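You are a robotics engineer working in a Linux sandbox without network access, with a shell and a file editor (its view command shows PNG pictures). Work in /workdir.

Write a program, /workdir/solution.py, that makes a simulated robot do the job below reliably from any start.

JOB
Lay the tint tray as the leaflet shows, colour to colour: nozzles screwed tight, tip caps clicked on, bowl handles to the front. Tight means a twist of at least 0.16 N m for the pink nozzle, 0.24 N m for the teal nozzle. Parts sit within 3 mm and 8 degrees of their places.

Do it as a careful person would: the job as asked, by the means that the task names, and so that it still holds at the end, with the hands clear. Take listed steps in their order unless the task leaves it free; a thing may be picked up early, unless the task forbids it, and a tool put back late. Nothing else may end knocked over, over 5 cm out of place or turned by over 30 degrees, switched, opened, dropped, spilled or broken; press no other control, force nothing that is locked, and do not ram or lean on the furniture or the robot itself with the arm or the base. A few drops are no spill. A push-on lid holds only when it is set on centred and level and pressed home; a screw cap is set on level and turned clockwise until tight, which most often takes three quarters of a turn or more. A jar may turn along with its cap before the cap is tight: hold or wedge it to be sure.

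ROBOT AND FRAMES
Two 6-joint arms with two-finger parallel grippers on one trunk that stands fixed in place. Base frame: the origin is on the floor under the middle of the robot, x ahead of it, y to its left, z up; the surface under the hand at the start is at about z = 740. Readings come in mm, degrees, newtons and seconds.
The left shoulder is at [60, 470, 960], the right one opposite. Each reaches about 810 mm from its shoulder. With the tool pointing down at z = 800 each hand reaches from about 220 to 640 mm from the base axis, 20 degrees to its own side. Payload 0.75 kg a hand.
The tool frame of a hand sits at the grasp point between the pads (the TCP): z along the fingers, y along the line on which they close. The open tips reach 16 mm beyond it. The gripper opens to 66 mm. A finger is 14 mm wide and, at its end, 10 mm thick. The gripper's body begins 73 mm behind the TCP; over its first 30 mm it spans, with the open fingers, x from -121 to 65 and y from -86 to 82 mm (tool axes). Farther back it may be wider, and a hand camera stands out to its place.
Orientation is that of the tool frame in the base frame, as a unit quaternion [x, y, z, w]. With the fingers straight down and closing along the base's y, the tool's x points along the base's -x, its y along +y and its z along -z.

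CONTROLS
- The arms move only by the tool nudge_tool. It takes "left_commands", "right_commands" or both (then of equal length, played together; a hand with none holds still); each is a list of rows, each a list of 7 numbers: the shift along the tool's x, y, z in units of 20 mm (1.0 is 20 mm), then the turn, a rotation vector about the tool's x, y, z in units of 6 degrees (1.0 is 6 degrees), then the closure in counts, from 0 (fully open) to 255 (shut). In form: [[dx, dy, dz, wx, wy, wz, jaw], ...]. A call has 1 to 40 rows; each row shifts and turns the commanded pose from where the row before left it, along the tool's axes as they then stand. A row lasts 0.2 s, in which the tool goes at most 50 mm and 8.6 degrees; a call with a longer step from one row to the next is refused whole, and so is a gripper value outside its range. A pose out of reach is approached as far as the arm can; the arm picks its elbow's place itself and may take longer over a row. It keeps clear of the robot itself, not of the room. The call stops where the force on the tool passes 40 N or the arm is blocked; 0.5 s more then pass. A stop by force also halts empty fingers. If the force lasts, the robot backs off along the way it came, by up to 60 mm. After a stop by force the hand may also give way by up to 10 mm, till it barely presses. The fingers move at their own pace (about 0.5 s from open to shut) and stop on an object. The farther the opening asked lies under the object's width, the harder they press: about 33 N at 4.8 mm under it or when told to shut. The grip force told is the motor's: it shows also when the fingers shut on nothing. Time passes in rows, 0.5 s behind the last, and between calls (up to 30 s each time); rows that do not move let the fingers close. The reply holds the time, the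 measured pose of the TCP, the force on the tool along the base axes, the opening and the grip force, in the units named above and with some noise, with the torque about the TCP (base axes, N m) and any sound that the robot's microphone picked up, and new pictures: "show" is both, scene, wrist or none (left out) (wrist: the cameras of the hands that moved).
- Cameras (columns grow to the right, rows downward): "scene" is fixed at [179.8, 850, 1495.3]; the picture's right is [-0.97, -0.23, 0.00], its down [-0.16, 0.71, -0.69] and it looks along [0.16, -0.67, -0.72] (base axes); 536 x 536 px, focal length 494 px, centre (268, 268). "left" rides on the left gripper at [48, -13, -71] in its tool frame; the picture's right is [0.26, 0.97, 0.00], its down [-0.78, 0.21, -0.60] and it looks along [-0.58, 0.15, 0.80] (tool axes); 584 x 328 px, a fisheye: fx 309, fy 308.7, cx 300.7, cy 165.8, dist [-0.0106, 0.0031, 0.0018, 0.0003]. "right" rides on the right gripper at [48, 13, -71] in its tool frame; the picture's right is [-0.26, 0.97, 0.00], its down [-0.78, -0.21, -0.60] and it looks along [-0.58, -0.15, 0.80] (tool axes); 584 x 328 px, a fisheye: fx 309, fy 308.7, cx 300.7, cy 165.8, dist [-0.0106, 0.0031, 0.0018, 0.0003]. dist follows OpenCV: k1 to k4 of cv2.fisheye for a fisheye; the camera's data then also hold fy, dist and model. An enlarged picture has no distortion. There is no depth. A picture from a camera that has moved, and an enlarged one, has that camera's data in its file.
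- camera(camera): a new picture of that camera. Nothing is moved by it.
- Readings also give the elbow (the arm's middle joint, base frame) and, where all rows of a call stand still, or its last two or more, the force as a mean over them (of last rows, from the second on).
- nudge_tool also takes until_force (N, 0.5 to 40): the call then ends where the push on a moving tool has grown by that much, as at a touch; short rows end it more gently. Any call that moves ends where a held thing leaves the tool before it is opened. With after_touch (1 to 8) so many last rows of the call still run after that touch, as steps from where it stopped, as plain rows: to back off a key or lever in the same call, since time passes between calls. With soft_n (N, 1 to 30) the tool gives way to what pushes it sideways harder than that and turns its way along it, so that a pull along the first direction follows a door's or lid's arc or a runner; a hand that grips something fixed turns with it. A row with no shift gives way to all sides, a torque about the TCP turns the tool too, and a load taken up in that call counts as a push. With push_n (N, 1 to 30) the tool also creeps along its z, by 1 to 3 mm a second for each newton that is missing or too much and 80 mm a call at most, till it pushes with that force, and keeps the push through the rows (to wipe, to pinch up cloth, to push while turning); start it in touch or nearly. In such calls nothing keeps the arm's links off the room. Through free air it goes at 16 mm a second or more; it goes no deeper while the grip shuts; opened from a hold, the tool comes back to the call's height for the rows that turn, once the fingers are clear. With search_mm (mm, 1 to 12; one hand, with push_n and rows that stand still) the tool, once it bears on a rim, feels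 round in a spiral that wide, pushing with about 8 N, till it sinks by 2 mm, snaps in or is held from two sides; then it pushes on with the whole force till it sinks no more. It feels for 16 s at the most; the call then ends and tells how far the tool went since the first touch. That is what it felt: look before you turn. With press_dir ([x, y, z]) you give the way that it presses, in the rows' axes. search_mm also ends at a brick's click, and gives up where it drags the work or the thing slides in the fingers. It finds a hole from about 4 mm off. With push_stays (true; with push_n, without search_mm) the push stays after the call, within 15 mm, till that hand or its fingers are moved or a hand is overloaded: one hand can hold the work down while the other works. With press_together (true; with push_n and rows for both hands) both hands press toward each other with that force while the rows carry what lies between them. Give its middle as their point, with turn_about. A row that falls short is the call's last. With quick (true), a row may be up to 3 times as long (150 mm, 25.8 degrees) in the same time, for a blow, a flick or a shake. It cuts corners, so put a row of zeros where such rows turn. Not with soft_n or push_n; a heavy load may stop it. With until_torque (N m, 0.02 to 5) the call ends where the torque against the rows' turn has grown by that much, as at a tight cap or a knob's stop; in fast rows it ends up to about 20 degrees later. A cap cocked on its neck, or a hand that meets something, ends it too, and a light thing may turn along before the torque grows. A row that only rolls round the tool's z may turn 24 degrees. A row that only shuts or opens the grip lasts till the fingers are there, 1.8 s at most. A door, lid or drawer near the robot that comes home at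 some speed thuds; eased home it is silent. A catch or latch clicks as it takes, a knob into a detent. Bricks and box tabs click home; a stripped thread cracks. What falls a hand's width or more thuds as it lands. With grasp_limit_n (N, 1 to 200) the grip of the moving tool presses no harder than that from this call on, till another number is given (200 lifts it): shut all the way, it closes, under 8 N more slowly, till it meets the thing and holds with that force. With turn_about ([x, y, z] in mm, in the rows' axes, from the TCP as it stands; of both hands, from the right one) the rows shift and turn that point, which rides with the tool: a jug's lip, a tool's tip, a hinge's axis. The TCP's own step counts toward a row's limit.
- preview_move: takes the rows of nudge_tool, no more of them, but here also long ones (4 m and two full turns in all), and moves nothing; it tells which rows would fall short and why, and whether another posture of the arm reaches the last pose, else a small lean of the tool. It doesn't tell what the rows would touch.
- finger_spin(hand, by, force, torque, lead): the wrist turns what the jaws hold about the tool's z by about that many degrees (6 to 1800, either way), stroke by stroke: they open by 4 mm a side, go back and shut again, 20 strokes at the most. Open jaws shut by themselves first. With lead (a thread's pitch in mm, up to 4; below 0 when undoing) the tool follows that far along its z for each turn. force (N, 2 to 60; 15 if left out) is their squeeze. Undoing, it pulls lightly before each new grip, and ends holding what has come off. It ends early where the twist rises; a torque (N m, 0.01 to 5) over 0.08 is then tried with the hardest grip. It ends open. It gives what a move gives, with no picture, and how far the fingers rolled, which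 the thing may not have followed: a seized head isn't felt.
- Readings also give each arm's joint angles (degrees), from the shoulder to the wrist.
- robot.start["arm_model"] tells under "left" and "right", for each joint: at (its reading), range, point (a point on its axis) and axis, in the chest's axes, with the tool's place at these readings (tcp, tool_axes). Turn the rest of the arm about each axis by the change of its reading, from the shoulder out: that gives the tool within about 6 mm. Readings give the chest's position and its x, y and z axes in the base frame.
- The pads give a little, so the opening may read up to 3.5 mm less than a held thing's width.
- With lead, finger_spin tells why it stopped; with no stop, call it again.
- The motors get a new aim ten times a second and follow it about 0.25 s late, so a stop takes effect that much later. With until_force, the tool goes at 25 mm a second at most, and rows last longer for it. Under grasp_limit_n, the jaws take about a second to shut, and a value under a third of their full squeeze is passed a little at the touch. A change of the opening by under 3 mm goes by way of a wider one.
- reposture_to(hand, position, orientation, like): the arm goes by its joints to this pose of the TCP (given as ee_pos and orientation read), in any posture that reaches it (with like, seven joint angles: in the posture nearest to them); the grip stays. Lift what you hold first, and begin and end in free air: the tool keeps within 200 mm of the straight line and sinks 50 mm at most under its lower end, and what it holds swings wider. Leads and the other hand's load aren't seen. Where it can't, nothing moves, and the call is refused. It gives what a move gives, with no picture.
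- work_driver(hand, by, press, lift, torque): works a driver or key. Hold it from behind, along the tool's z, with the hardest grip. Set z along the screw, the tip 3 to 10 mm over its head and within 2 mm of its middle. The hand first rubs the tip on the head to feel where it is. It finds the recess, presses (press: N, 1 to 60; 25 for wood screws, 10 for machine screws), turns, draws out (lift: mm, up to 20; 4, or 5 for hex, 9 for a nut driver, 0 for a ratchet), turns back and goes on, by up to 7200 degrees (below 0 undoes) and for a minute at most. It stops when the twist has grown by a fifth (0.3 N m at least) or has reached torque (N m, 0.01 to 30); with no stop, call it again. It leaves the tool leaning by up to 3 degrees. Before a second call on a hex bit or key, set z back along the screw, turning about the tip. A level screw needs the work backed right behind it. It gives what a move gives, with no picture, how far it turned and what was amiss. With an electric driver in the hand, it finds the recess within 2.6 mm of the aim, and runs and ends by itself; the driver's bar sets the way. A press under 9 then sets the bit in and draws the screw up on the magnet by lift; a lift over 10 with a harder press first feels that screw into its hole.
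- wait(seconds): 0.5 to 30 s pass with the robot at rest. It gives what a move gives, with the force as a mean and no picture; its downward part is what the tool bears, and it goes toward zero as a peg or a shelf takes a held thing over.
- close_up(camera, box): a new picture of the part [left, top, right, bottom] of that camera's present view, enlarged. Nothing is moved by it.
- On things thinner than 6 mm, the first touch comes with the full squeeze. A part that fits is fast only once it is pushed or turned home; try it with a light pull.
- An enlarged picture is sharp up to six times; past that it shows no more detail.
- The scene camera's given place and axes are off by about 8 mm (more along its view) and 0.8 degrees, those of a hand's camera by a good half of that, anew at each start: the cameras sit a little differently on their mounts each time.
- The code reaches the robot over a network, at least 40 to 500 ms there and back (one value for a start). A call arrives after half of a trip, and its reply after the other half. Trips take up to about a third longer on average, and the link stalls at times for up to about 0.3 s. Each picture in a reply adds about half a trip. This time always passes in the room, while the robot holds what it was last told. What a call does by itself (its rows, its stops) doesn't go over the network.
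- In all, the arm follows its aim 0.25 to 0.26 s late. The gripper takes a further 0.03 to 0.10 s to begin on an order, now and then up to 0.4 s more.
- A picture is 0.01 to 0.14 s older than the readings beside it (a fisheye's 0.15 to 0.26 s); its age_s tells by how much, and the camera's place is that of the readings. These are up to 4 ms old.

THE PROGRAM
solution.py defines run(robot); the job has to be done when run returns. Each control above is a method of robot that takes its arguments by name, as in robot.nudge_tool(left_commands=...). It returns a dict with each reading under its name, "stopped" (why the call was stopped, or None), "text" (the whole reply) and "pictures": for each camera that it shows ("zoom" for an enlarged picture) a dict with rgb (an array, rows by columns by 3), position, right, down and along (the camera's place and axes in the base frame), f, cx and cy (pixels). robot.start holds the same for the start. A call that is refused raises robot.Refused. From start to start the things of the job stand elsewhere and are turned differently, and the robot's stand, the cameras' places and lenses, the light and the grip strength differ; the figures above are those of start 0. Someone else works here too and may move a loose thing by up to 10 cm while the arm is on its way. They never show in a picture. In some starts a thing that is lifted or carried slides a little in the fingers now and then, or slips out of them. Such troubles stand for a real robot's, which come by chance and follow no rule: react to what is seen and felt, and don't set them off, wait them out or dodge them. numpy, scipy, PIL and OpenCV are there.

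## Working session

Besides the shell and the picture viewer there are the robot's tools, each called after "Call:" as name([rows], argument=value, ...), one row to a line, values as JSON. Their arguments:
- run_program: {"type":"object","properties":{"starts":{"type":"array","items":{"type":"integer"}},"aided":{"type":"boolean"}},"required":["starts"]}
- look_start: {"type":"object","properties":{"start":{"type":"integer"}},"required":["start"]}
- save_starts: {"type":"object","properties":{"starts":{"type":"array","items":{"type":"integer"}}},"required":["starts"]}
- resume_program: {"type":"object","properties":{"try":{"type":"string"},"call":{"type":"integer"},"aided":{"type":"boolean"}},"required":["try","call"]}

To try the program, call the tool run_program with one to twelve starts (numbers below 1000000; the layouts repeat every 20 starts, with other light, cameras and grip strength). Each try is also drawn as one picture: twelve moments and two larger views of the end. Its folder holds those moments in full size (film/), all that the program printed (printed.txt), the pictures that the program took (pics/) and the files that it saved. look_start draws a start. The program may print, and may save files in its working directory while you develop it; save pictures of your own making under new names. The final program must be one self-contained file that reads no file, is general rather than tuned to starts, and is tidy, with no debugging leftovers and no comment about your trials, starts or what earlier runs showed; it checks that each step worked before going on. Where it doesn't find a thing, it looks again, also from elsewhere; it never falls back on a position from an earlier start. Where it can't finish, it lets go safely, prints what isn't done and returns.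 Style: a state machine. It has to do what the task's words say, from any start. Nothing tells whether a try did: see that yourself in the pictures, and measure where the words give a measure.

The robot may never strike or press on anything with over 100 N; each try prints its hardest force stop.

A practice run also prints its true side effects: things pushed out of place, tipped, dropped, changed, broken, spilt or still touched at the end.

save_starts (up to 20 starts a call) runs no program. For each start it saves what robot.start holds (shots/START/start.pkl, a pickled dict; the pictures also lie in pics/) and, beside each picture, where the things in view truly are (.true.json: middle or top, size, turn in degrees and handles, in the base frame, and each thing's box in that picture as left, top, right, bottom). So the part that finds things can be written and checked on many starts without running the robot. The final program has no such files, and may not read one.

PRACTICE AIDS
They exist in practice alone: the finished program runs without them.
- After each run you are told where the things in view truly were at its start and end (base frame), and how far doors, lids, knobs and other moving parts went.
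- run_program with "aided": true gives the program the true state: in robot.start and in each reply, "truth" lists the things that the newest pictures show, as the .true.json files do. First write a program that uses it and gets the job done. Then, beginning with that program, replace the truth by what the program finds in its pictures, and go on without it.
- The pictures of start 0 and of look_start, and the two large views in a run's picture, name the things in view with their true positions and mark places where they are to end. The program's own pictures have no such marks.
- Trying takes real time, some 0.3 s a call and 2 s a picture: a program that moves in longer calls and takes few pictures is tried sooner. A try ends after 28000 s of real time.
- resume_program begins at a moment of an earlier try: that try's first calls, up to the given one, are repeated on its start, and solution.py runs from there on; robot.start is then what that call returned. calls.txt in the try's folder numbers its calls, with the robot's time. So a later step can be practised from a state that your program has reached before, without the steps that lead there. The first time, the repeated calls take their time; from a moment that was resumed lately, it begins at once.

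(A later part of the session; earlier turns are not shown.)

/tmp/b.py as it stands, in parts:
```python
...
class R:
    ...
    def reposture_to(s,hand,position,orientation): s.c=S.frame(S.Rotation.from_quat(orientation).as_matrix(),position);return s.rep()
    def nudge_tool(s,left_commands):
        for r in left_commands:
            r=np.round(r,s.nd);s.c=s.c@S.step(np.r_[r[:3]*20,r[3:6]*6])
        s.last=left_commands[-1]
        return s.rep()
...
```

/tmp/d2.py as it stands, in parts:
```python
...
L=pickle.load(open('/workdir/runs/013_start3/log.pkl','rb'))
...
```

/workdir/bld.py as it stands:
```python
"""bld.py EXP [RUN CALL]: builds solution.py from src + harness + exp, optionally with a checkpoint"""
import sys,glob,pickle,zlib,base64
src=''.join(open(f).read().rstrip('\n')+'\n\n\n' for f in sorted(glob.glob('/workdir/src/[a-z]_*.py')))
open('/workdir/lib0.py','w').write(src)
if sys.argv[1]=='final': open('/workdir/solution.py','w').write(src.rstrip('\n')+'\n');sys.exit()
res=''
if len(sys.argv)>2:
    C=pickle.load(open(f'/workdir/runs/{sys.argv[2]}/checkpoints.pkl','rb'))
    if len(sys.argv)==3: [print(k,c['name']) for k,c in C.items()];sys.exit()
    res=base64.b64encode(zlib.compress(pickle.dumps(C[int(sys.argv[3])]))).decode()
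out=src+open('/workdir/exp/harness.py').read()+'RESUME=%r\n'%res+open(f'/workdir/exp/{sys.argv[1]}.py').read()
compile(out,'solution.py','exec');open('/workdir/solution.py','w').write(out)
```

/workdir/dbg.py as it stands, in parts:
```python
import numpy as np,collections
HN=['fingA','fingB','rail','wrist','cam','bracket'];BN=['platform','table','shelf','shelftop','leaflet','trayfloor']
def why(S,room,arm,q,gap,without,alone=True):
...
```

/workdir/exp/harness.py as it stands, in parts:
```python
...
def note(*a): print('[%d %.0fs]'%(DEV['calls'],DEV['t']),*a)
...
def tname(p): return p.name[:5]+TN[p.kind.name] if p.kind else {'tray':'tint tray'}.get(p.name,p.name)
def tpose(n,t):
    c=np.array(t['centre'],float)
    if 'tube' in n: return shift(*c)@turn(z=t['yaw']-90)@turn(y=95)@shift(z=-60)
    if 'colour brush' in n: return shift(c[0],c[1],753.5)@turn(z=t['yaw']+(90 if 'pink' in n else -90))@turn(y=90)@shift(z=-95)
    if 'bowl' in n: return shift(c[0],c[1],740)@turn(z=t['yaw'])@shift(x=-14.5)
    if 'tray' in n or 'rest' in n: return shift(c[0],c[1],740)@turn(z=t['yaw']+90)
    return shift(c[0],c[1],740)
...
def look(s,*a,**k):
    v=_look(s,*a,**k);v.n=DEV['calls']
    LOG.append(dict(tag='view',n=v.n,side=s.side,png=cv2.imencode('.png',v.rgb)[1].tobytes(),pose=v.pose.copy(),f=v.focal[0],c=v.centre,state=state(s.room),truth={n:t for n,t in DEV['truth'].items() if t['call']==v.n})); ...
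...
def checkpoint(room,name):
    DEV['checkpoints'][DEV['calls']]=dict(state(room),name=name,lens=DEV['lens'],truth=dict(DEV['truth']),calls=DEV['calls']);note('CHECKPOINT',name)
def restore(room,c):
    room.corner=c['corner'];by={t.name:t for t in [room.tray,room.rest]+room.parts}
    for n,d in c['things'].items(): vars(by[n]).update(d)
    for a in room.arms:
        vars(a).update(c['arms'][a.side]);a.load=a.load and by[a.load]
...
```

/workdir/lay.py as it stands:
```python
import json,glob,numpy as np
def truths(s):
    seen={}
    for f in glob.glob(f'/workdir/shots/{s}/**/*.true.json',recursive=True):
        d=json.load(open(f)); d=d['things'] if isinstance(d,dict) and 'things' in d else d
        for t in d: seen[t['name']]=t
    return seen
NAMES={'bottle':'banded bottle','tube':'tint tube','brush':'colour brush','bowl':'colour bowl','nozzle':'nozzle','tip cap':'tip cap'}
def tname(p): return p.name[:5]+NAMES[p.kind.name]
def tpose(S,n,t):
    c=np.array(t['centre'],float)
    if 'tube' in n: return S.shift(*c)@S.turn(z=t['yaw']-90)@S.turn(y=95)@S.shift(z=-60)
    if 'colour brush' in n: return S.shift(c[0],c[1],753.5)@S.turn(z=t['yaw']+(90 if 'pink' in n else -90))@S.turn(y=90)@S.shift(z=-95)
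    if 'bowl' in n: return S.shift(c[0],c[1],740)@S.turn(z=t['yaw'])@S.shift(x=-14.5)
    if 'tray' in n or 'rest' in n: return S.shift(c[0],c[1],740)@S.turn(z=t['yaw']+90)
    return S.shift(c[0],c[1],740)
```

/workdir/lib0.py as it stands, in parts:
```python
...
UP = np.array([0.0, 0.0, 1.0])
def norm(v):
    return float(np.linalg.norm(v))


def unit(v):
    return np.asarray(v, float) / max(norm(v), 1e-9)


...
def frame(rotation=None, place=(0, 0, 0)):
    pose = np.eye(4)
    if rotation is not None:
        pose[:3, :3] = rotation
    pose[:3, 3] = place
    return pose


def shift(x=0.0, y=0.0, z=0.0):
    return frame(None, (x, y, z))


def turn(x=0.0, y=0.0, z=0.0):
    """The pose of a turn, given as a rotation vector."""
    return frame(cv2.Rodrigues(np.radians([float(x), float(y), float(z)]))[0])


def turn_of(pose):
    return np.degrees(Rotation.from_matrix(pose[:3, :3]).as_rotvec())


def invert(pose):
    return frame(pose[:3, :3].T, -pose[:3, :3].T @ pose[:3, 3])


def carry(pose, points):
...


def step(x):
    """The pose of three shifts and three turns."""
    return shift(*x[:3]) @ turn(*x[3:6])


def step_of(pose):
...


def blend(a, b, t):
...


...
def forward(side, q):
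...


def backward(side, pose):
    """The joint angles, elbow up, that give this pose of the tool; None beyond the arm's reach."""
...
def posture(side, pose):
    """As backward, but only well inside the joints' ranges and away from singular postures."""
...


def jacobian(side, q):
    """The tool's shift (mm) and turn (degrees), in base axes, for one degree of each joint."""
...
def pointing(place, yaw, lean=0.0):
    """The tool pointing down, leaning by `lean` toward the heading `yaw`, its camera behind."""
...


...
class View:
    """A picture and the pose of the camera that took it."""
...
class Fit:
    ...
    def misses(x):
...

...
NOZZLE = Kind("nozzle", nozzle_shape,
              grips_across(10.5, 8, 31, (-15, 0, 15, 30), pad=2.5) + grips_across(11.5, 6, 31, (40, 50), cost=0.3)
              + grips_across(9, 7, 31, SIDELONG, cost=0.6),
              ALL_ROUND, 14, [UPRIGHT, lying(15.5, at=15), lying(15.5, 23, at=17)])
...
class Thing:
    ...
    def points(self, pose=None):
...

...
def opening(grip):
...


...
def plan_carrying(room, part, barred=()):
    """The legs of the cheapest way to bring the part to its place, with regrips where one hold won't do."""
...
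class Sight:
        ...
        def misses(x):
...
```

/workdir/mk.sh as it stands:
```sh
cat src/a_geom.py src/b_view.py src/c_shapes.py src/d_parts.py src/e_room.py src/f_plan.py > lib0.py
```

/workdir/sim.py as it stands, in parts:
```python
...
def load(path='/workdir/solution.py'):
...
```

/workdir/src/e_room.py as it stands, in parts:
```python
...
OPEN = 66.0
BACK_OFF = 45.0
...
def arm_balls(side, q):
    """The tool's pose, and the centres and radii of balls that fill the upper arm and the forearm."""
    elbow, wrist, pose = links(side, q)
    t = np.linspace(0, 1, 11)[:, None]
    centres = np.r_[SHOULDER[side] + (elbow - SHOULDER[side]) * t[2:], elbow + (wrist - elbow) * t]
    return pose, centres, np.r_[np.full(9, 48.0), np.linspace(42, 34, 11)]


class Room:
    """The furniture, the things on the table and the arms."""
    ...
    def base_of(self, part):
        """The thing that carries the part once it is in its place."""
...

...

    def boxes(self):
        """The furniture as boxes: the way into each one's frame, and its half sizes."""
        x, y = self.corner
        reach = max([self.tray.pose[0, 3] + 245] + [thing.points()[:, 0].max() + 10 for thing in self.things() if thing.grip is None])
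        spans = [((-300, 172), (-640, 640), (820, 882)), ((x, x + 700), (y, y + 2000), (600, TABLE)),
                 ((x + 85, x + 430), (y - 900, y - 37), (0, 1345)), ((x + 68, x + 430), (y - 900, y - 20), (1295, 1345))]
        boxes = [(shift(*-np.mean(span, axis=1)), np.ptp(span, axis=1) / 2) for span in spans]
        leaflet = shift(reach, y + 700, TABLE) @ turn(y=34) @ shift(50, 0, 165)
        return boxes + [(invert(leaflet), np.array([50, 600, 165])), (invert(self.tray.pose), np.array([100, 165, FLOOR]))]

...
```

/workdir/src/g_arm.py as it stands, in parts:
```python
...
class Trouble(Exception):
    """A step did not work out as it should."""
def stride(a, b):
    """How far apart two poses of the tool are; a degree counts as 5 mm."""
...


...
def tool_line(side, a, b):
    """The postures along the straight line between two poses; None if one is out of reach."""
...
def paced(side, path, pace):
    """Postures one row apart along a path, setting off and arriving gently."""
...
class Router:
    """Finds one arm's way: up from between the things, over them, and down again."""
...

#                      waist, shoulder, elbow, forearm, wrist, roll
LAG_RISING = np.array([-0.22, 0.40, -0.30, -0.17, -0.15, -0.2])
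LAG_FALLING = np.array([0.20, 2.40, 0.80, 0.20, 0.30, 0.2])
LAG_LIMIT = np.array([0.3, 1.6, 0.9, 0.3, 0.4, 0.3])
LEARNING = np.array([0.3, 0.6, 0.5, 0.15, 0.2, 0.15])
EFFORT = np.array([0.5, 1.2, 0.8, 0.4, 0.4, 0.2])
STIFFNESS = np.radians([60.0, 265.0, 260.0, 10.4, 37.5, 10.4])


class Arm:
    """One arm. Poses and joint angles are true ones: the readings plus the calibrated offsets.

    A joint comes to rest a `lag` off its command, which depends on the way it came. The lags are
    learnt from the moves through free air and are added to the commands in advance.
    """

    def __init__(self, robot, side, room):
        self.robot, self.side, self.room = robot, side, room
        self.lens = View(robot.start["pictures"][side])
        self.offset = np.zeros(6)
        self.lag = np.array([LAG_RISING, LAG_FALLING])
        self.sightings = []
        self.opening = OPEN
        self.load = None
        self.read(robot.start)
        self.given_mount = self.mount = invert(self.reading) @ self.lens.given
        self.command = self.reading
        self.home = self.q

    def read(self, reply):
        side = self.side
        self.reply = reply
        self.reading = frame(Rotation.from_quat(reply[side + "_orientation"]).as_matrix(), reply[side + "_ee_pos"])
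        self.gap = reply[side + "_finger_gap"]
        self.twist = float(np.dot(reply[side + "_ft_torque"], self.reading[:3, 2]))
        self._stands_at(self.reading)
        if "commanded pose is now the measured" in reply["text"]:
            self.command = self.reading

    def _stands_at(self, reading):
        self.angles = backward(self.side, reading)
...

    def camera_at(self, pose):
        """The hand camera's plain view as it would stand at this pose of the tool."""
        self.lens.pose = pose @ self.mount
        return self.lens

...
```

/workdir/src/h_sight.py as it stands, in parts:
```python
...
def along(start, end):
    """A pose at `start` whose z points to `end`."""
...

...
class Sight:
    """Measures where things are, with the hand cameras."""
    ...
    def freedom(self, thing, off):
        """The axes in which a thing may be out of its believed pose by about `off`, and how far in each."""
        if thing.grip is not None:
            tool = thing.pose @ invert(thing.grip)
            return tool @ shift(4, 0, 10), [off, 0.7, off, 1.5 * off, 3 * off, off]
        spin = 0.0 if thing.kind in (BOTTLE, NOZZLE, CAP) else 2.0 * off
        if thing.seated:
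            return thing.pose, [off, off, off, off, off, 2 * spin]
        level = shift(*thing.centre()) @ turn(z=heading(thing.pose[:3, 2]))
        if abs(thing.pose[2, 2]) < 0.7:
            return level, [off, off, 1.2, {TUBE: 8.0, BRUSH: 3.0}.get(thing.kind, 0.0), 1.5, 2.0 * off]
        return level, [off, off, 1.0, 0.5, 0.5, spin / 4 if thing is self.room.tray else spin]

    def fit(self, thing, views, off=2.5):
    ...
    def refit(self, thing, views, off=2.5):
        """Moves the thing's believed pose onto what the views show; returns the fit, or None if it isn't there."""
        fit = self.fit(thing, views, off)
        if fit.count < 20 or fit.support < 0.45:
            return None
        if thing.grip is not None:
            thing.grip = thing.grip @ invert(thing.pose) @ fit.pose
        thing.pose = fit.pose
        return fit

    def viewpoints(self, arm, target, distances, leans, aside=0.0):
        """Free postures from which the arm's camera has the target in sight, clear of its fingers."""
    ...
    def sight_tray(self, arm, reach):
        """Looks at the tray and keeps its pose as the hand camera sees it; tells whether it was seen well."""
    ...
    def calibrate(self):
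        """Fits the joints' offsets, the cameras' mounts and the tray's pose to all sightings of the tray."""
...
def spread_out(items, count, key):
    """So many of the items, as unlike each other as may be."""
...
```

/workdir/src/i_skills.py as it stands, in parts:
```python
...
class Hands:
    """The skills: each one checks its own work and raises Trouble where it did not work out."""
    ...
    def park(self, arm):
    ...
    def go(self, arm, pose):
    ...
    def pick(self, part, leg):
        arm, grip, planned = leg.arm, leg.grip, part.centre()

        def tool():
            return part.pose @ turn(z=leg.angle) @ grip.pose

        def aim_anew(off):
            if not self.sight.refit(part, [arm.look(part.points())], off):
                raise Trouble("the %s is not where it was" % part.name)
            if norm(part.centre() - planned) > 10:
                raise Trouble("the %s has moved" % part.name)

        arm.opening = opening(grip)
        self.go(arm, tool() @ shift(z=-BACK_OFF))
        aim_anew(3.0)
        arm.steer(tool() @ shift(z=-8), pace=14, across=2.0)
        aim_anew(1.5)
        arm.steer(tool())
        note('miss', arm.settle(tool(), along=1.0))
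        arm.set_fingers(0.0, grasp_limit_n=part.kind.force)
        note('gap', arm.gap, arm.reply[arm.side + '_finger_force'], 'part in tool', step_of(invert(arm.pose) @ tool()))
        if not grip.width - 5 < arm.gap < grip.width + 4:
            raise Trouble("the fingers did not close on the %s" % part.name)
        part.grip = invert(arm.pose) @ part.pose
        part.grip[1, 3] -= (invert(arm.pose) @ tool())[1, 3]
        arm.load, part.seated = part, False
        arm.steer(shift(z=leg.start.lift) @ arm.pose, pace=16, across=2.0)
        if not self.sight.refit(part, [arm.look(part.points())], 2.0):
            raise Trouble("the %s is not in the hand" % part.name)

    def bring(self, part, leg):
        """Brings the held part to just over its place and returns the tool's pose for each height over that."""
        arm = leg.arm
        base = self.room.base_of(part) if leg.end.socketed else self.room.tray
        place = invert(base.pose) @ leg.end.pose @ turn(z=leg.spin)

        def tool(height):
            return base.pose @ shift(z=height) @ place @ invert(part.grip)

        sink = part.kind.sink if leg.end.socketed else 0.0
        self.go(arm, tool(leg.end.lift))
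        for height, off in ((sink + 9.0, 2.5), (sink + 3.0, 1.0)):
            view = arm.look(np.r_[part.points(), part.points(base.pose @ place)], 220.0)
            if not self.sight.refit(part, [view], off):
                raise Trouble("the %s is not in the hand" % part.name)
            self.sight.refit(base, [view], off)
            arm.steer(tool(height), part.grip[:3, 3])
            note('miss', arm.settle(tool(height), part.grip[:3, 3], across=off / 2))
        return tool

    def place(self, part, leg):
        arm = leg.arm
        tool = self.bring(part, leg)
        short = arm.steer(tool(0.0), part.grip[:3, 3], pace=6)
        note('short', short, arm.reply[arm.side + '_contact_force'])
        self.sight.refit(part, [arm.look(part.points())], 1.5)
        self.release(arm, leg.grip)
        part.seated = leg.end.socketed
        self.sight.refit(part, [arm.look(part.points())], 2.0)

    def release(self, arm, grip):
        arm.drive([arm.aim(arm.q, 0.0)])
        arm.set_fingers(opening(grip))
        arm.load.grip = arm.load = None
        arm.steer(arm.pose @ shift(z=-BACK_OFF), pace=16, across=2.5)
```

```bash
cd /workdir && export OMP_NUM_THREADS=1 OPENBLAS_NUM_THREADS=1 && cat >> /tmp/d2.py <<'E'
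print()
def sim2(sq,rq,base=False,par=False):
    cmd=forward(side,q0);true=cmd.copy();out=[]
    for k,aims in enumerate(calls):
        for a in aims:
            g=forward(side,a);w=step_of(invert(cmd)@g);cmd=g
            R=true[:3,:3]
            if base: w=np.r_[R@w[:3],R@w[3:]]
            w=np.r_[np.round(w[:3]/sq)*sq,np.round(w[3:]/rq)*rq]
            if base: w=np.r_[R.T@w[:3],R.T@w[3:]]
            true=true@step(w)
        out.append(L[k+1]['q']-backward(side,true))
    return np.array(out)
up=np.array([-.2,.35,-.1,-.17,-.15,-.1]);dn=np.array([.2,2.3,.75,.2,.3,.2]);res=[]
for base in(0,1):
  for sq in(1e-6,.01,.02,.05,.1,.2):
    for rq in(1e-6,.006,.01,.02,np.degrees(1e-4),np.degrees(1e-3),.05,.06):
        o=sim2(sq,rq,base);res.append((round(float(np.abs(o[42:45].mean(0)-up).sum()+np.abs(o[46:].mean(0)-dn).sum()),2),base,sq,round(rq,4),o[33:36].mean(0),o[42:45].mean(0),o[46:].mean(0)))
for r in sorted(res,key=lambda r:r[0])[:6]: print(*r)
E
python /tmp/d2.py | tail -6
```

```text
2.66 0 0.1 0.01 [-0.15  0.41  0.36 -0.25  0.05 -0.13] [-0.13  0.59  0.19 -0.31  0.06  0.04] [ 0.15  2.8   0.37 -0.17  0.09  0.13]
3.64 0 0.1 0.006 [-0.14  0.41  0.37 -0.21  0.04 -0.23] [-0.19  0.66 -0.04 -0.62  0.24  0.1 ] [ 0.07  2.93  0.05 -0.51  0.34  0.17]
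3.88 0 0.1 0.02 [-0.16  0.4   0.38 -0.25  0.02 -0.18] [-0.13  0.62  0.12 -0.35  0.07 -0.69] [ 0.14  2.75  0.48 -0.14  0.06 -0.75]
4.26 0 0.1 0.0057 [-0.15  0.46  0.26 -0.29  0.15 -0.15] [-0.15  0.72 -0.15 -0.54  0.41  0.24] [ 0.12  3.   -0.08 -0.4   0.51  0.3 ]
4.27 0 0.1 0.0 [-0.15  0.45  0.27 -0.26  0.14 -0.17] [-0.15  0.74 -0.18 -0.55  0.44  0.14] [ 0.12  3.03 -0.12 -0.4   0.55  0.22]
4.45 1 1e-06 0.0057 [-0.38  0.34  0.48 -0.35 -0.01  0.02] [-0.54  0.15  1.23 -0.43 -0.24  0.01] [-0.27  2.41  1.29 -0.31 -0.11  0.12]
```

```bash
cd /workdir && python - <<'E'
import re
p='src/g_arm.py';s=open(p).read()
a=s.index('#                      waist, shoulder');b=s.index('    def camera_at')
new='''#                      waist, shoulder, elbow, forearm, wrist, roll
LAG_RISING = np.array([-0.20, 0.40, -0.10, -0.17, -0.15, -0.2])
LAG_FALLING = np.array([0.20, 2.30, 0.75, 0.20, 0.25, 0.2])
LAG_LIMIT = np.array([0.3, 1.6, 0.9, 0.6, 0.7, 0.6])
LEARNING = np.array([0.2, 0.6, 0.4, 0.1, 0.1, 0.1])
BAND = LAG_FALLING - LAG_RISING
EFFORT = np.array([0.5, 1.0, 0.7, 0.35, 0.35, 0.15])
STIFFNESS = np.radians([60.0, 265.0, 260.0, 10.4, 37.5, 10.4])


class Arm:
    """One arm. Poses and joint angles are true ones: the readings plus the calibrated offsets.

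    Friction lets a joint rest anywhere in a band round its command, so one that comes rising stops
    at another lag than one that comes falling. `lag` holds both as they usually are, `edge` as they
    were last felt; they are added to the commands in advance.
    """

    def __init__(self, robot, side, room):
        self.robot, self.side, self.room = robot, side, room
        self.lens = View(robot.start["pictures"][side])
        self.offset = np.zeros(6)
        self.lag = np.array([LAG_RISING, LAG_FALLING])
        self.edge = self.lag.copy()
        self.sightings = []
        self.opening = OPEN
        self.load = None
        self.read(robot.start)
        self.given_mount = self.mount = invert(self.reading) @ self.lens.given
        self.command = self.reading
        self.home = self.q

    def read(self, reply):
        side = self.side
        self.reply = reply
        self.reading = frame(Rotation.from_quat(reply[side + "_orientation"]).as_matrix(), reply[side + "_ee_pos"])
        self.gap = reply[side + "_finger_gap"]
        self.twist = float(np.dot(reply[side + "_ft_torque"], self.reading[:3, 2]))
        self._stands_at(self.reading)
        if "commanded pose is now the measured" in reply["text"]:
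            self.command = self.reading

    def _stands_at(self, reading):
        self.angles = backward(self.side, reading)
        if self.angles is None:
            j, way = self.reply[self.side + "_joint angles"], 1 if self.side == "left" else -1
            self.angles = np.array([-way * j[0], j[1], j[3], way * j[4], j[5], way * j[6]])
        if self.load:
            self.load.pose = self.pose @ self.load.grip

    @property
    def q(self):
        return self.angles + self.offset

    @property
    def pose(self):
        return forward(self.side, self.q)

    @property
    def aimed(self):
        aimed = backward(self.side, self.command)
        return self.angles - self.edge.mean(axis=0) if aimed is None else aimed

    def take_over(self):
        """Gives the arm a command that is known exactly, where it stands."""
        goal = forward(self.side, self.angles - self.lag.mean(axis=0))
        turned = Rotation.from_matrix(goal[:3, :3]).as_quat()
        try:
            reply = self.robot.reposture_to(hand=self.side, position=goal[:3, 3].tolist(), orientation=turned.tolist())
        except self.robot.Refused:
            return
        self.command = goal
        self.read(reply)

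    def send(self, goals, **options):
        """Plays rows through these commanded poses. The robot takes rows to 0.1 mm and 0.01 degrees."""
        rows, poses, pose = [], [], self.command
        jaw = int(round(np.clip(255 * (1 - self.opening / OPEN), 0, 255)))
        for goal in goals:
            count = int(stride(pose, goal) / 42) + 1
            for target in [blend(pose, goal, (i + 1) / count) for i in range(count)]:
                way = step_of(invert(pose) @ target)
                way = np.r_[way[:3].round(1), way[3:].round(2)]
                rows.append(np.r_[way[:3] / 20, way[3:] / 6].tolist() + [jaw])
                pose = pose @ step(way)
                poses.append(pose)
        for first in range(0, len(rows), 40):
            reply = self.robot.nudge_tool(**{self.side + "_commands": rows[first:first + 40]}, **options)
            self.command = poses[first:first + 40][-1]
            self.read(reply)
            if reply["stopped"]:
                raise Trouble("the %s arm was stopped: %s" % (self.side, reply["stopped"]))

    def set_fingers(self, opening, **options):
        self.opening = opening
        self.send([self.command] * 3, **options)

    def aim(self, q, push):
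        """The command for resting at q, leaning into each joint's friction by `push` (-1 to 1)."""
        return q - self.offset - self.edge.mean(axis=0) + (self.edge[1] - self.edge[0]) / 2 * push

    def pressure(self, force):
        """What to add to the command for the tool to press with this force."""
        return np.degrees(jacobian(self.side, self.q)[:3].T @ force) / 1000 / STIFFNESS

    def drive(self, aims):
        self.send([forward(self.side, aim) for aim in aims])

    def relax(self):
        """Takes the command back to where the tool presses on nothing."""
        self.edge = self.lag.copy()
        self.drive([self.aim(self.q, 0.0)] * 2)

    def _feel_edges(self, asked, moved):
        """Notes the lag of each joint that came along, and widens the band of each that didn't."""
        lag, usual = self.angles - self.aimed, np.array([LAG_RISING, LAG_FALLING])
        for way, sign in enumerate((1, -1)):
            felt = np.where(moved * sign > 0.04, lag, lag - sign * 0.1 * BAND)
            self.edge[way] = np.where(asked * sign > 0, felt, self.edge[way])
        self.edge = np.clip(self.edge, usual - LAG_LIMIT, usual + LAG_LIMIT)

    def follow(self, path, free=True, extra=0.0):
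        """Moves through the postures in `path`, one row each; `extra` is added to the commands."""
        self.edge = self.lag.copy()
        push = np.clip((self.aimed - self.aim(self.q, 0.0)) / (BAND / 2), -1, 1)
        travel, aims = np.zeros(6), []
        for q, change in zip(path, np.diff(np.r_[[self.q], path], axis=0)):
            travel = np.where(travel * change >= 0, travel, 0.0) + change
            push = np.clip(push + change / 0.12, -1, 1)
            aims.append(self.aim(q, push) + extra)
        self.drive(aims + [aims[-1]] * 2)
        if free:
            self._feel_edges(np.where(np.abs(travel) > 0.8, travel, 0.0), travel)
            self.lag += LEARNING * (self.edge - self.lag)
            self.lag[1] = np.maximum(self.lag[1], self.lag[0] + 0.5 * BAND)

    def travel(self, goal):
        """Goes to this posture, keeping clear of everything."""
        paths = Router(self.room, self).way(self.q, goal)
        self.follow([q for path in paths for q in paced(self.side, path, 38.0)])

    def slide(self, goal, pace=15.0, free=True, extra=0.0):
        """Goes to this pose along a straight line."""
        path = tool_line(self.side, self.pose, goal)
        if path is None:
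            raise Trouble("the %s arm can't reach along its line" % self.side)
        self.follow(paced(self.side, [self.q] + path, pace), free, extra)

    def settle(self, goal, point=(0, 0, 0), axis=UP, across=0.7, along=2.0, tries=8):
        """Works the tool's `point` onto its place at the pose `goal`; returns by how much it still misses.

        It prefers the joints with little friction, and those that need not turn round.
        """
        lengthwise = np.outer(axis, axis)
        weight = np.eye(6) * 0.8
        weight[:3, :3] = (np.eye(3) - lengthwise) / across + lengthwise / along
        for attempt in range(tries + 1):
            pose, before, aimed = self.pose, self.q, self.aimed
            miss = np.r_[carry(goal, point) - carry(pose, point), turn_of(goal @ invert(pose))]
            if attempt == tries or (norm((weight @ miss)[:3]) < 1.0 and norm(miss[3:]) < 1.5):
                return miss[:3]
            slope = jacobian(self.side, before)
            slope[:3] += np.cross(np.radians(slope[3:]).T, pose[:3, :3] @ point).T
            slack = np.zeros(6)
            for _ in range(3):
                effort = np.diag(EFFORT * 0.6 + 2.5 * slack)
                change = np.linalg.lstsq(np.r_[weight @ slope, effort], np.r_[weight @ miss, np.zeros(6)], rcond=None)[0]
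                slack = np.maximum(slack, np.sign(change) * (self.aim(before, np.sign(change)) - aimed))
            change[np.abs(change) * np.linalg.norm(weight @ slope, axis=0) < 0.2] = 0.0
            self.drive([np.where(change == 0, aimed, self.aim(before + change, np.sign(change)))] * 2)
            self._feel_edges(change, self.q - before)
            DEV['it'] = DEV.get('it', 0) + 1

    def steer(self, goal, point=(0, 0, 0), pace=8.0, across=1.2):
        """Goes toward this pose in short, corrected steps; returns how far short of it the tool was held up."""
        start = self.pose
        way = carry(goal, point) - carry(start, point)
        count = int(norm(way) / pace) + 1
        for i in range(count):
            miss = self.settle(blend(start, goal, (i + 1) / count), point, unit(way), across, 2.5, tries=3)
            if miss @ unit(way) > 4.0:
                break
        return float((carry(goal, point) - carry(self.pose, point)) @ unit(way))

    def bear_down(self, force, depth):
        """Goes down, giving way to the sides, until it bears with this force or has sunk by `depth`."""
        bottom = self.pose[2, 3] - depth
        for share in (0.4, 0.7) + (1.0,) * 10:
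            height = self.pose[2, 3]
            self.slide(shift(z=-2.0) @ self.pose, free=False, extra=self.pressure(-UP * force * share))
            note('   bear', share, self.pose[:3, 3], self.reply[self.side + '_contact_force'])
            if self.pose[2, 3] < bottom or (share == 1.0 and self.pose[2, 3] > height - 0.5):
                return

'''
s=s[:a]+new+s[b:]
open(p,'w').write(s)
p='src/e_room.py';s=open(p).read()
s=s.replace("""                 ((x + 85, x + 430), (y - 900, y - 37), (0, 1345)), ((x + 68, x + 430), (y - 900, y - 20), (1295, 1345))]""","""                 ((x + 68, x + 430), (y - 900, y - 20), (0, 1345))]""")
open(p,'w').write(s)
E
sed -i "s/BN=\['platform','table','shelf','shelftop','leaflet','trayfloor'\]/BN=['platform','table','shelf','leaflet','trayfloor']/" dbg.py
grep -n "leant" runs/011_start*/printed.txt | cut -c1-40,100-200 | head; tail -30 runs/011_start2/printed.txt | grep -v "joints allow" | cut -c1-200
```

```text
runs/011_start2/printed.txt:47:[44 112s][70.0, -280.0] | the right upper arm leant on something, up to 4 N
runs/011_start2/printed.txt:49:[45 114s][70.0, -280.0] | the right upper arm leant on something, up to 4 N
runs/011_start3/printed.txt:44:[41 108s][60.0, -280.0] | the right upper arm leant on something, up to 6 N
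runs/011_start3/printed.txt:45:[42 110s][60.0, -280.0] | the right upper arm leant on something, up to 6 N
runs/011_start3/printed.txt:46:[43 110s][60.0, -280.0] | the right upper arm leant on something, up to 11 N
runs/011_start3/printed.txt:47:[44 112s][60.0, -280.0] | the right upper arm leant on something, up to 9 N
runs/011_start3/printed.txt:48:[45 113s][60.0, -280.0] | the right upper arm leant on something, up to 5 N
runs/011_start3/printed.txt:49:[46 114s][60.0, -280.0] | the right upper arm leant on something, up to 7 N
runs/011_start3/printed.txt:50:[47 116s][60.0, -280.0] | the right upper arm leant on something, up to 8 N
runs/011_start3/printed.txt:51:[48 117s][60.0, -280.0] | the right upper arm leant on something, up to 8 N
[185 281s]   fit pink nozzle OK n [57] sup 0.75 moved [ 0.71  0.33 -0.13] 1.1deg doubt 0.5 err [ 1.23  2.39 -1.07] tilt true 0 mine 1.4
[185 281s] CHECKPOINT nozzle picked
[187 287s]   fit pink nozzle OK n [36] sup 0.92 moved [0.27 0.41 0.21] 2.6deg doubt 1.1 err [ 0.45  2.5  -1.21] tilt true 1 mine 2.1
[187 287s]   fit pink bottle OK n [38] sup 0.97 moved [-2.16 -4.15 -2.41] 1.8deg doubt 1.9 err [-1.14 -0.23  2.66] tilt true 0 mine 2.2
[194 295s] miss [-0.2  -0.14 -0.73]
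[195 295s]   fit pink nozzle OK n [39] sup 1.00 moved [-0.14 -0.22 -0.07] 0.4deg doubt 0.8 err [ 0.43  2.65 -0.36] tilt true 3 mine 1.9
[195 295s]   fit pink bottle OK n [22] sup 1.00 moved [0.09 1.42 0.15] 0.8deg doubt 1.4 err [-1.05  1.19  2.81] tilt true 0 mine 1.5
[202 304s] miss [-0.24 -0.2  -0.51]
[202 304s] CHECKPOINT nozzle over
[202 304s] END cpu 22
```

```bash
cd /workdir && python - <<'E'
p='src/e_room.py';s=open(p).read()
s=s.replace("np.full(9, 48.0)","np.full(9, 52.0)")
s=s.replace('''    def boxes(self):''','''    def move(self, thing, pose):
        """Gives a thing a new believed pose; the parts that sit in or on it go along."""
        for part in self.parts:
            if part.seated and self.base_of(part) is thing:
                self.move(part, pose @ invert(thing.pose) @ part.pose)
        thing.pose = pose

    def boxes(self):''')
open(p,'w').write(s)
p='src/h_sight.py';s=open(p).read()
s=s.replace("        thing.pose = fit.pose\n","        self.room.move(thing, fit.pose)\n")
s=s.replace("return thing.pose, [off, off, off, off, off, 2 * spin]","return thing.pose, [off, off, off / 2, off / 2, off / 2, 2 * spin]")
open(p,'w').write(s)
p='src/i_skills.py';s=open(p).read()
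a=s.index('    def bring')
s=s[:a]+'''    def bring(self, part, leg):
        """Brings the held part to just over its place and returns the tool's pose for each height over that."""
        arm, tray = leg.arm, self.room.tray
        base = self.room.base_of(part) if leg.end.socketed else tray
        place = invert(base.pose) @ leg.end.pose @ turn(z=leg.spin)

        def tool(height):
            return base.pose @ shift(z=height) @ place @ invert(part.grip)

        sink = part.kind.sink if leg.end.socketed else 0.0
        self.go(arm, tool(leg.end.lift))
        for height, off in ((sink + 10.0, 2.5), (sink + 4.0, 1.0)):
            view = arm.look(np.r_[part.points(), part.points(base.pose @ place)], 220.0)
            if not self.sight.refit(part, [view], off):
                raise Trouble("the %s is not in the hand" % part.name)
            self.sight.refit(tray, [view], off)
            if base is not tray:
                self.sight.refit(base, [view], 0.5)
            arm.steer(tool(height), part.grip[:3, 3], pace=12)
            note('miss', arm.settle(tool(height), part.grip[:3, 3], across=off / 2), DEV.pop('it', 0))
        return tool

    def lower(self, part, tool, sink, force):
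        """Lets the held part down into its place; returns how far over it the part came to rest."""
        arm = next(arm for arm in self.room.arms if arm.load is part)

        def height():
            return float(carry(arm.pose, part.grip[:3, 3])[2] - carry(tool(0.0), part.grip[:3, 3])[2])

        note('short', arm.steer(tool(max(sink - 3.0, 1.0)), part.grip[:3, 3], pace=4, across=0.8), DEV.pop('it', 0))
        if height() > 3:
            arm.slide(shift(z=2.0 - height()) @ arm.pose, pace=6, free=False)
        arm.bear_down(force, height() + 6.0)
        return height()

    def place(self, part, leg):
        arm = leg.arm
        tool = self.bring(part, leg)
        note('height', self.lower(part, tool, part.kind.sink if leg.end.socketed else 0.0, 5.0))
        pose = tool(0.0) @ part.grip
        self.release(arm, leg.grip)
        part.pose, part.seated = pose, leg.end.socketed
        view = arm.look(part.points(), 220.0)
        self.sight.refit(self.room.tray, [view], 1.5)
        self.sight.refit(part, [view], 1.0)

    def release(self, arm, grip):
        before = arm.pose
        arm.relax()
        note('relaxed', arm.pose[:3, 3] - before[:3, 3])
        arm.set_fingers(opening(grip))
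        note('opened', arm.pose[:3, 3] - before[:3, 3])
        arm.load.grip = arm.load = None
        arm.steer(arm.pose @ shift(z=-BACK_OFF), pace=16, across=2.5)
'''
s=s.replace("note('miss', arm.settle(tool(), along=1.0))","note('miss', arm.settle(tool(), along=1.2), DEV.pop('it', 0))")
open(p,'w').write(s)
E
cat > exp/common.py <<'E'
def setup(robot,c):
    room=Room();room.arms=[Arm(robot,s,room) for s in('left','right')];sight=Sight(room);hands=Hands(room,sight)
    if c: restore(room,c);return room,sight,hands
    T=DEV['truth'];room.tray.pose=true=tpose('tray',T['tint tray']);tr=room.tray.pose[:2,3]
    room.corner=np.array([180+50*np.round((tr[0]-322)/50),np.round((tr[1]-5)/50)*50-370])
    L,R=room.arms;L.home=posture('left',pointing([200,640,1080],0));R.home=posture('right',pointing([60,-190,1080],90))
    for a in room.arms: a.take_over()
    hands.park(R)
    for a in room.arms:
        qs=list(sight.viewpoints(a,carry(room.tray.pose,[10,0,20]),(270,330,390),(-20,0,20,40)))
        ok=[]
        for q in sorted(spread_out(qs,7,lambda q:q/[20,20,20,30,25,70]),key=lambda q:q[5]):
            a.travel(q);ok.append(sight.sight_tray(a,60))
        note(a.side,len(qs),'viewpoints',ok)
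        hands.park(a)
    sight.calibrate();note(room.tray.pose[:3,3]-true[:3,3],L.offset,R.offset)
    for p in room.parts+[room.rest]:
        if tname(p) in T: p.pose=room.tray.pose@invert(true)@tpose(tname(p),T[tname(p)])
        else: note('NO TRUTH',p.name)
    checkpoint(room,'calibrated')
    return room,sight,hands
def legs(room,hands,part):
    way=plan_carrying(room,part)
    note(part.name,[(l.arm.side,part.kind.grips.index(l.grip),l.angle,round(float(l.cost),1)) for l in way])
    for a in room.arms:
        if a is not way[0].arm: hands.park(a)
    return way
def tr(*names):
    return ' | '.join('%s %s yaw %s tilt %s'%(n,DEV['truth'][n]['centre'],DEV['truth'][n].get('yaw'),DEV['truth'][n].get('tilt')) for n in names if n in DEV['truth'] and DEV['truth'][n]['call']==DEV['calls'])
E
cat > exp/x1.py <<'E'
def work(robot,c):
    room,sight,hands=setup(robot,c)
    for part in room.parts[:3]:
        while not part.seated:
            leg=legs(room,hands,part)[0]
            hands.pick(part,leg)
            if part.kind is NOZZLE and leg.end.socketed:
                checkpoint(room,'nozzle picked');tool=hands.bring(part,leg);checkpoint(room,'nozzle over')
                note('height',hands.lower(part,tool,14,5.0));v=leg.arm.look(part.points(),150);note(tr('pink nozzle','pink banded bottle'),leg.arm.q)
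                checkpoint(room,'nozzle on');return
            hands.place(part,leg);checkpoint(room,part.name+' placed')
E
sed -i "s#+'RESUME=%r\\\\n'%res+open#+'RESUME=%r\\\\n'%res+open('/workdir/exp/common.py').read()+open#" bld.py && tail -2 bld.py && python bld.py x1 && export OMP_NUM_THREADS=1 OPENBLAS_NUM_THREADS=1 && timeout 500 python sim.py 2 | tail -12 | cut -c1-160; (nohup python p1.py $(seq 0 19) > /tmp/p1.txt 2>&1 &)
```

```text
out=src+open('/workdir/exp/harness.py').read()+'RESUME=%r\n'%res+open('/workdir/exp/common.py').read()+open(f'/workdir/exp/{sys.argv[1]}.py').read()
compile(out,'solution.py','exec');open('/workdir/solution.py','w').write(out)Traceback (most recent call last):
  File "/workdir/sim.py", line 38, in <module>
    S.run(r)
    ^^^^^
AttributeError: module 'sol' has no attribute 'run'
```

```bash
cd /workdir && grep -n "def run\|^RESUME" solution.py exp/*.py | cut -c1-100; tail -3 exp/harness.py
```

```text
solution.py:1517:RESUME=''
exp/e1.py:1:def run(robot):
exp/e2.py:1:def run(robot):
exp/e3.py:1:def run(robot):
exp/e4.py:4:def run(robot):
exp/e5.py:34:def run(robot):
exp/e6.py:3:def run(robot):
exp/e7.py:3:def run(robot):
    except Exception: print(traceback.format_exc())
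    finally:
        note('END cpu %.0f'%(time.process_time()-DEV['cpu']));pickle.dump(LOG,open('log.pkl','wb'));pickle.dump(DEV['checkpoints'],open('checkpoints.pkl','wb'))
```

```bash
cd /workdir && echo "def run(robot): harness(robot,work)" >> exp/common.py && python bld.py x1 && export OMP_NUM_THREADS=1 OPENBLAS_NUM_THREADS=1 && timeout 500 python sim.py 2 | tail -12 | cut -c1-160
```

```text
[107 131s] gap 31 0.1 part in tool [-0.14  0.27  0.6   1.03  0.63 -0.59]
[112 132s] CHECKPOINT nozzle picked
[116 138s] miss [-0.19 -0.28 -0.76] 6
[118 139s] miss [-0.11 -0.16 -0.29] 1
[118 139s] CHECKPOINT nozzle over
[120 139s] short 0.02210124628366383 2
[122 141s]    bear 0.4 [411.49  90.5  861.82] [-0.3, -0.6, 0.2]
[123 141s]    bear 0.7 [409.81  87.94 851.61] [-0.3, -0.6, 0.2]
[123 141s] height -15.244149240194815
[124 141s]  [56.8  52.07 51.37 -4.88 48.72  7.23]
[124 141s] CHECKPOINT nozzle on
[124 141s] END cpu 23
```

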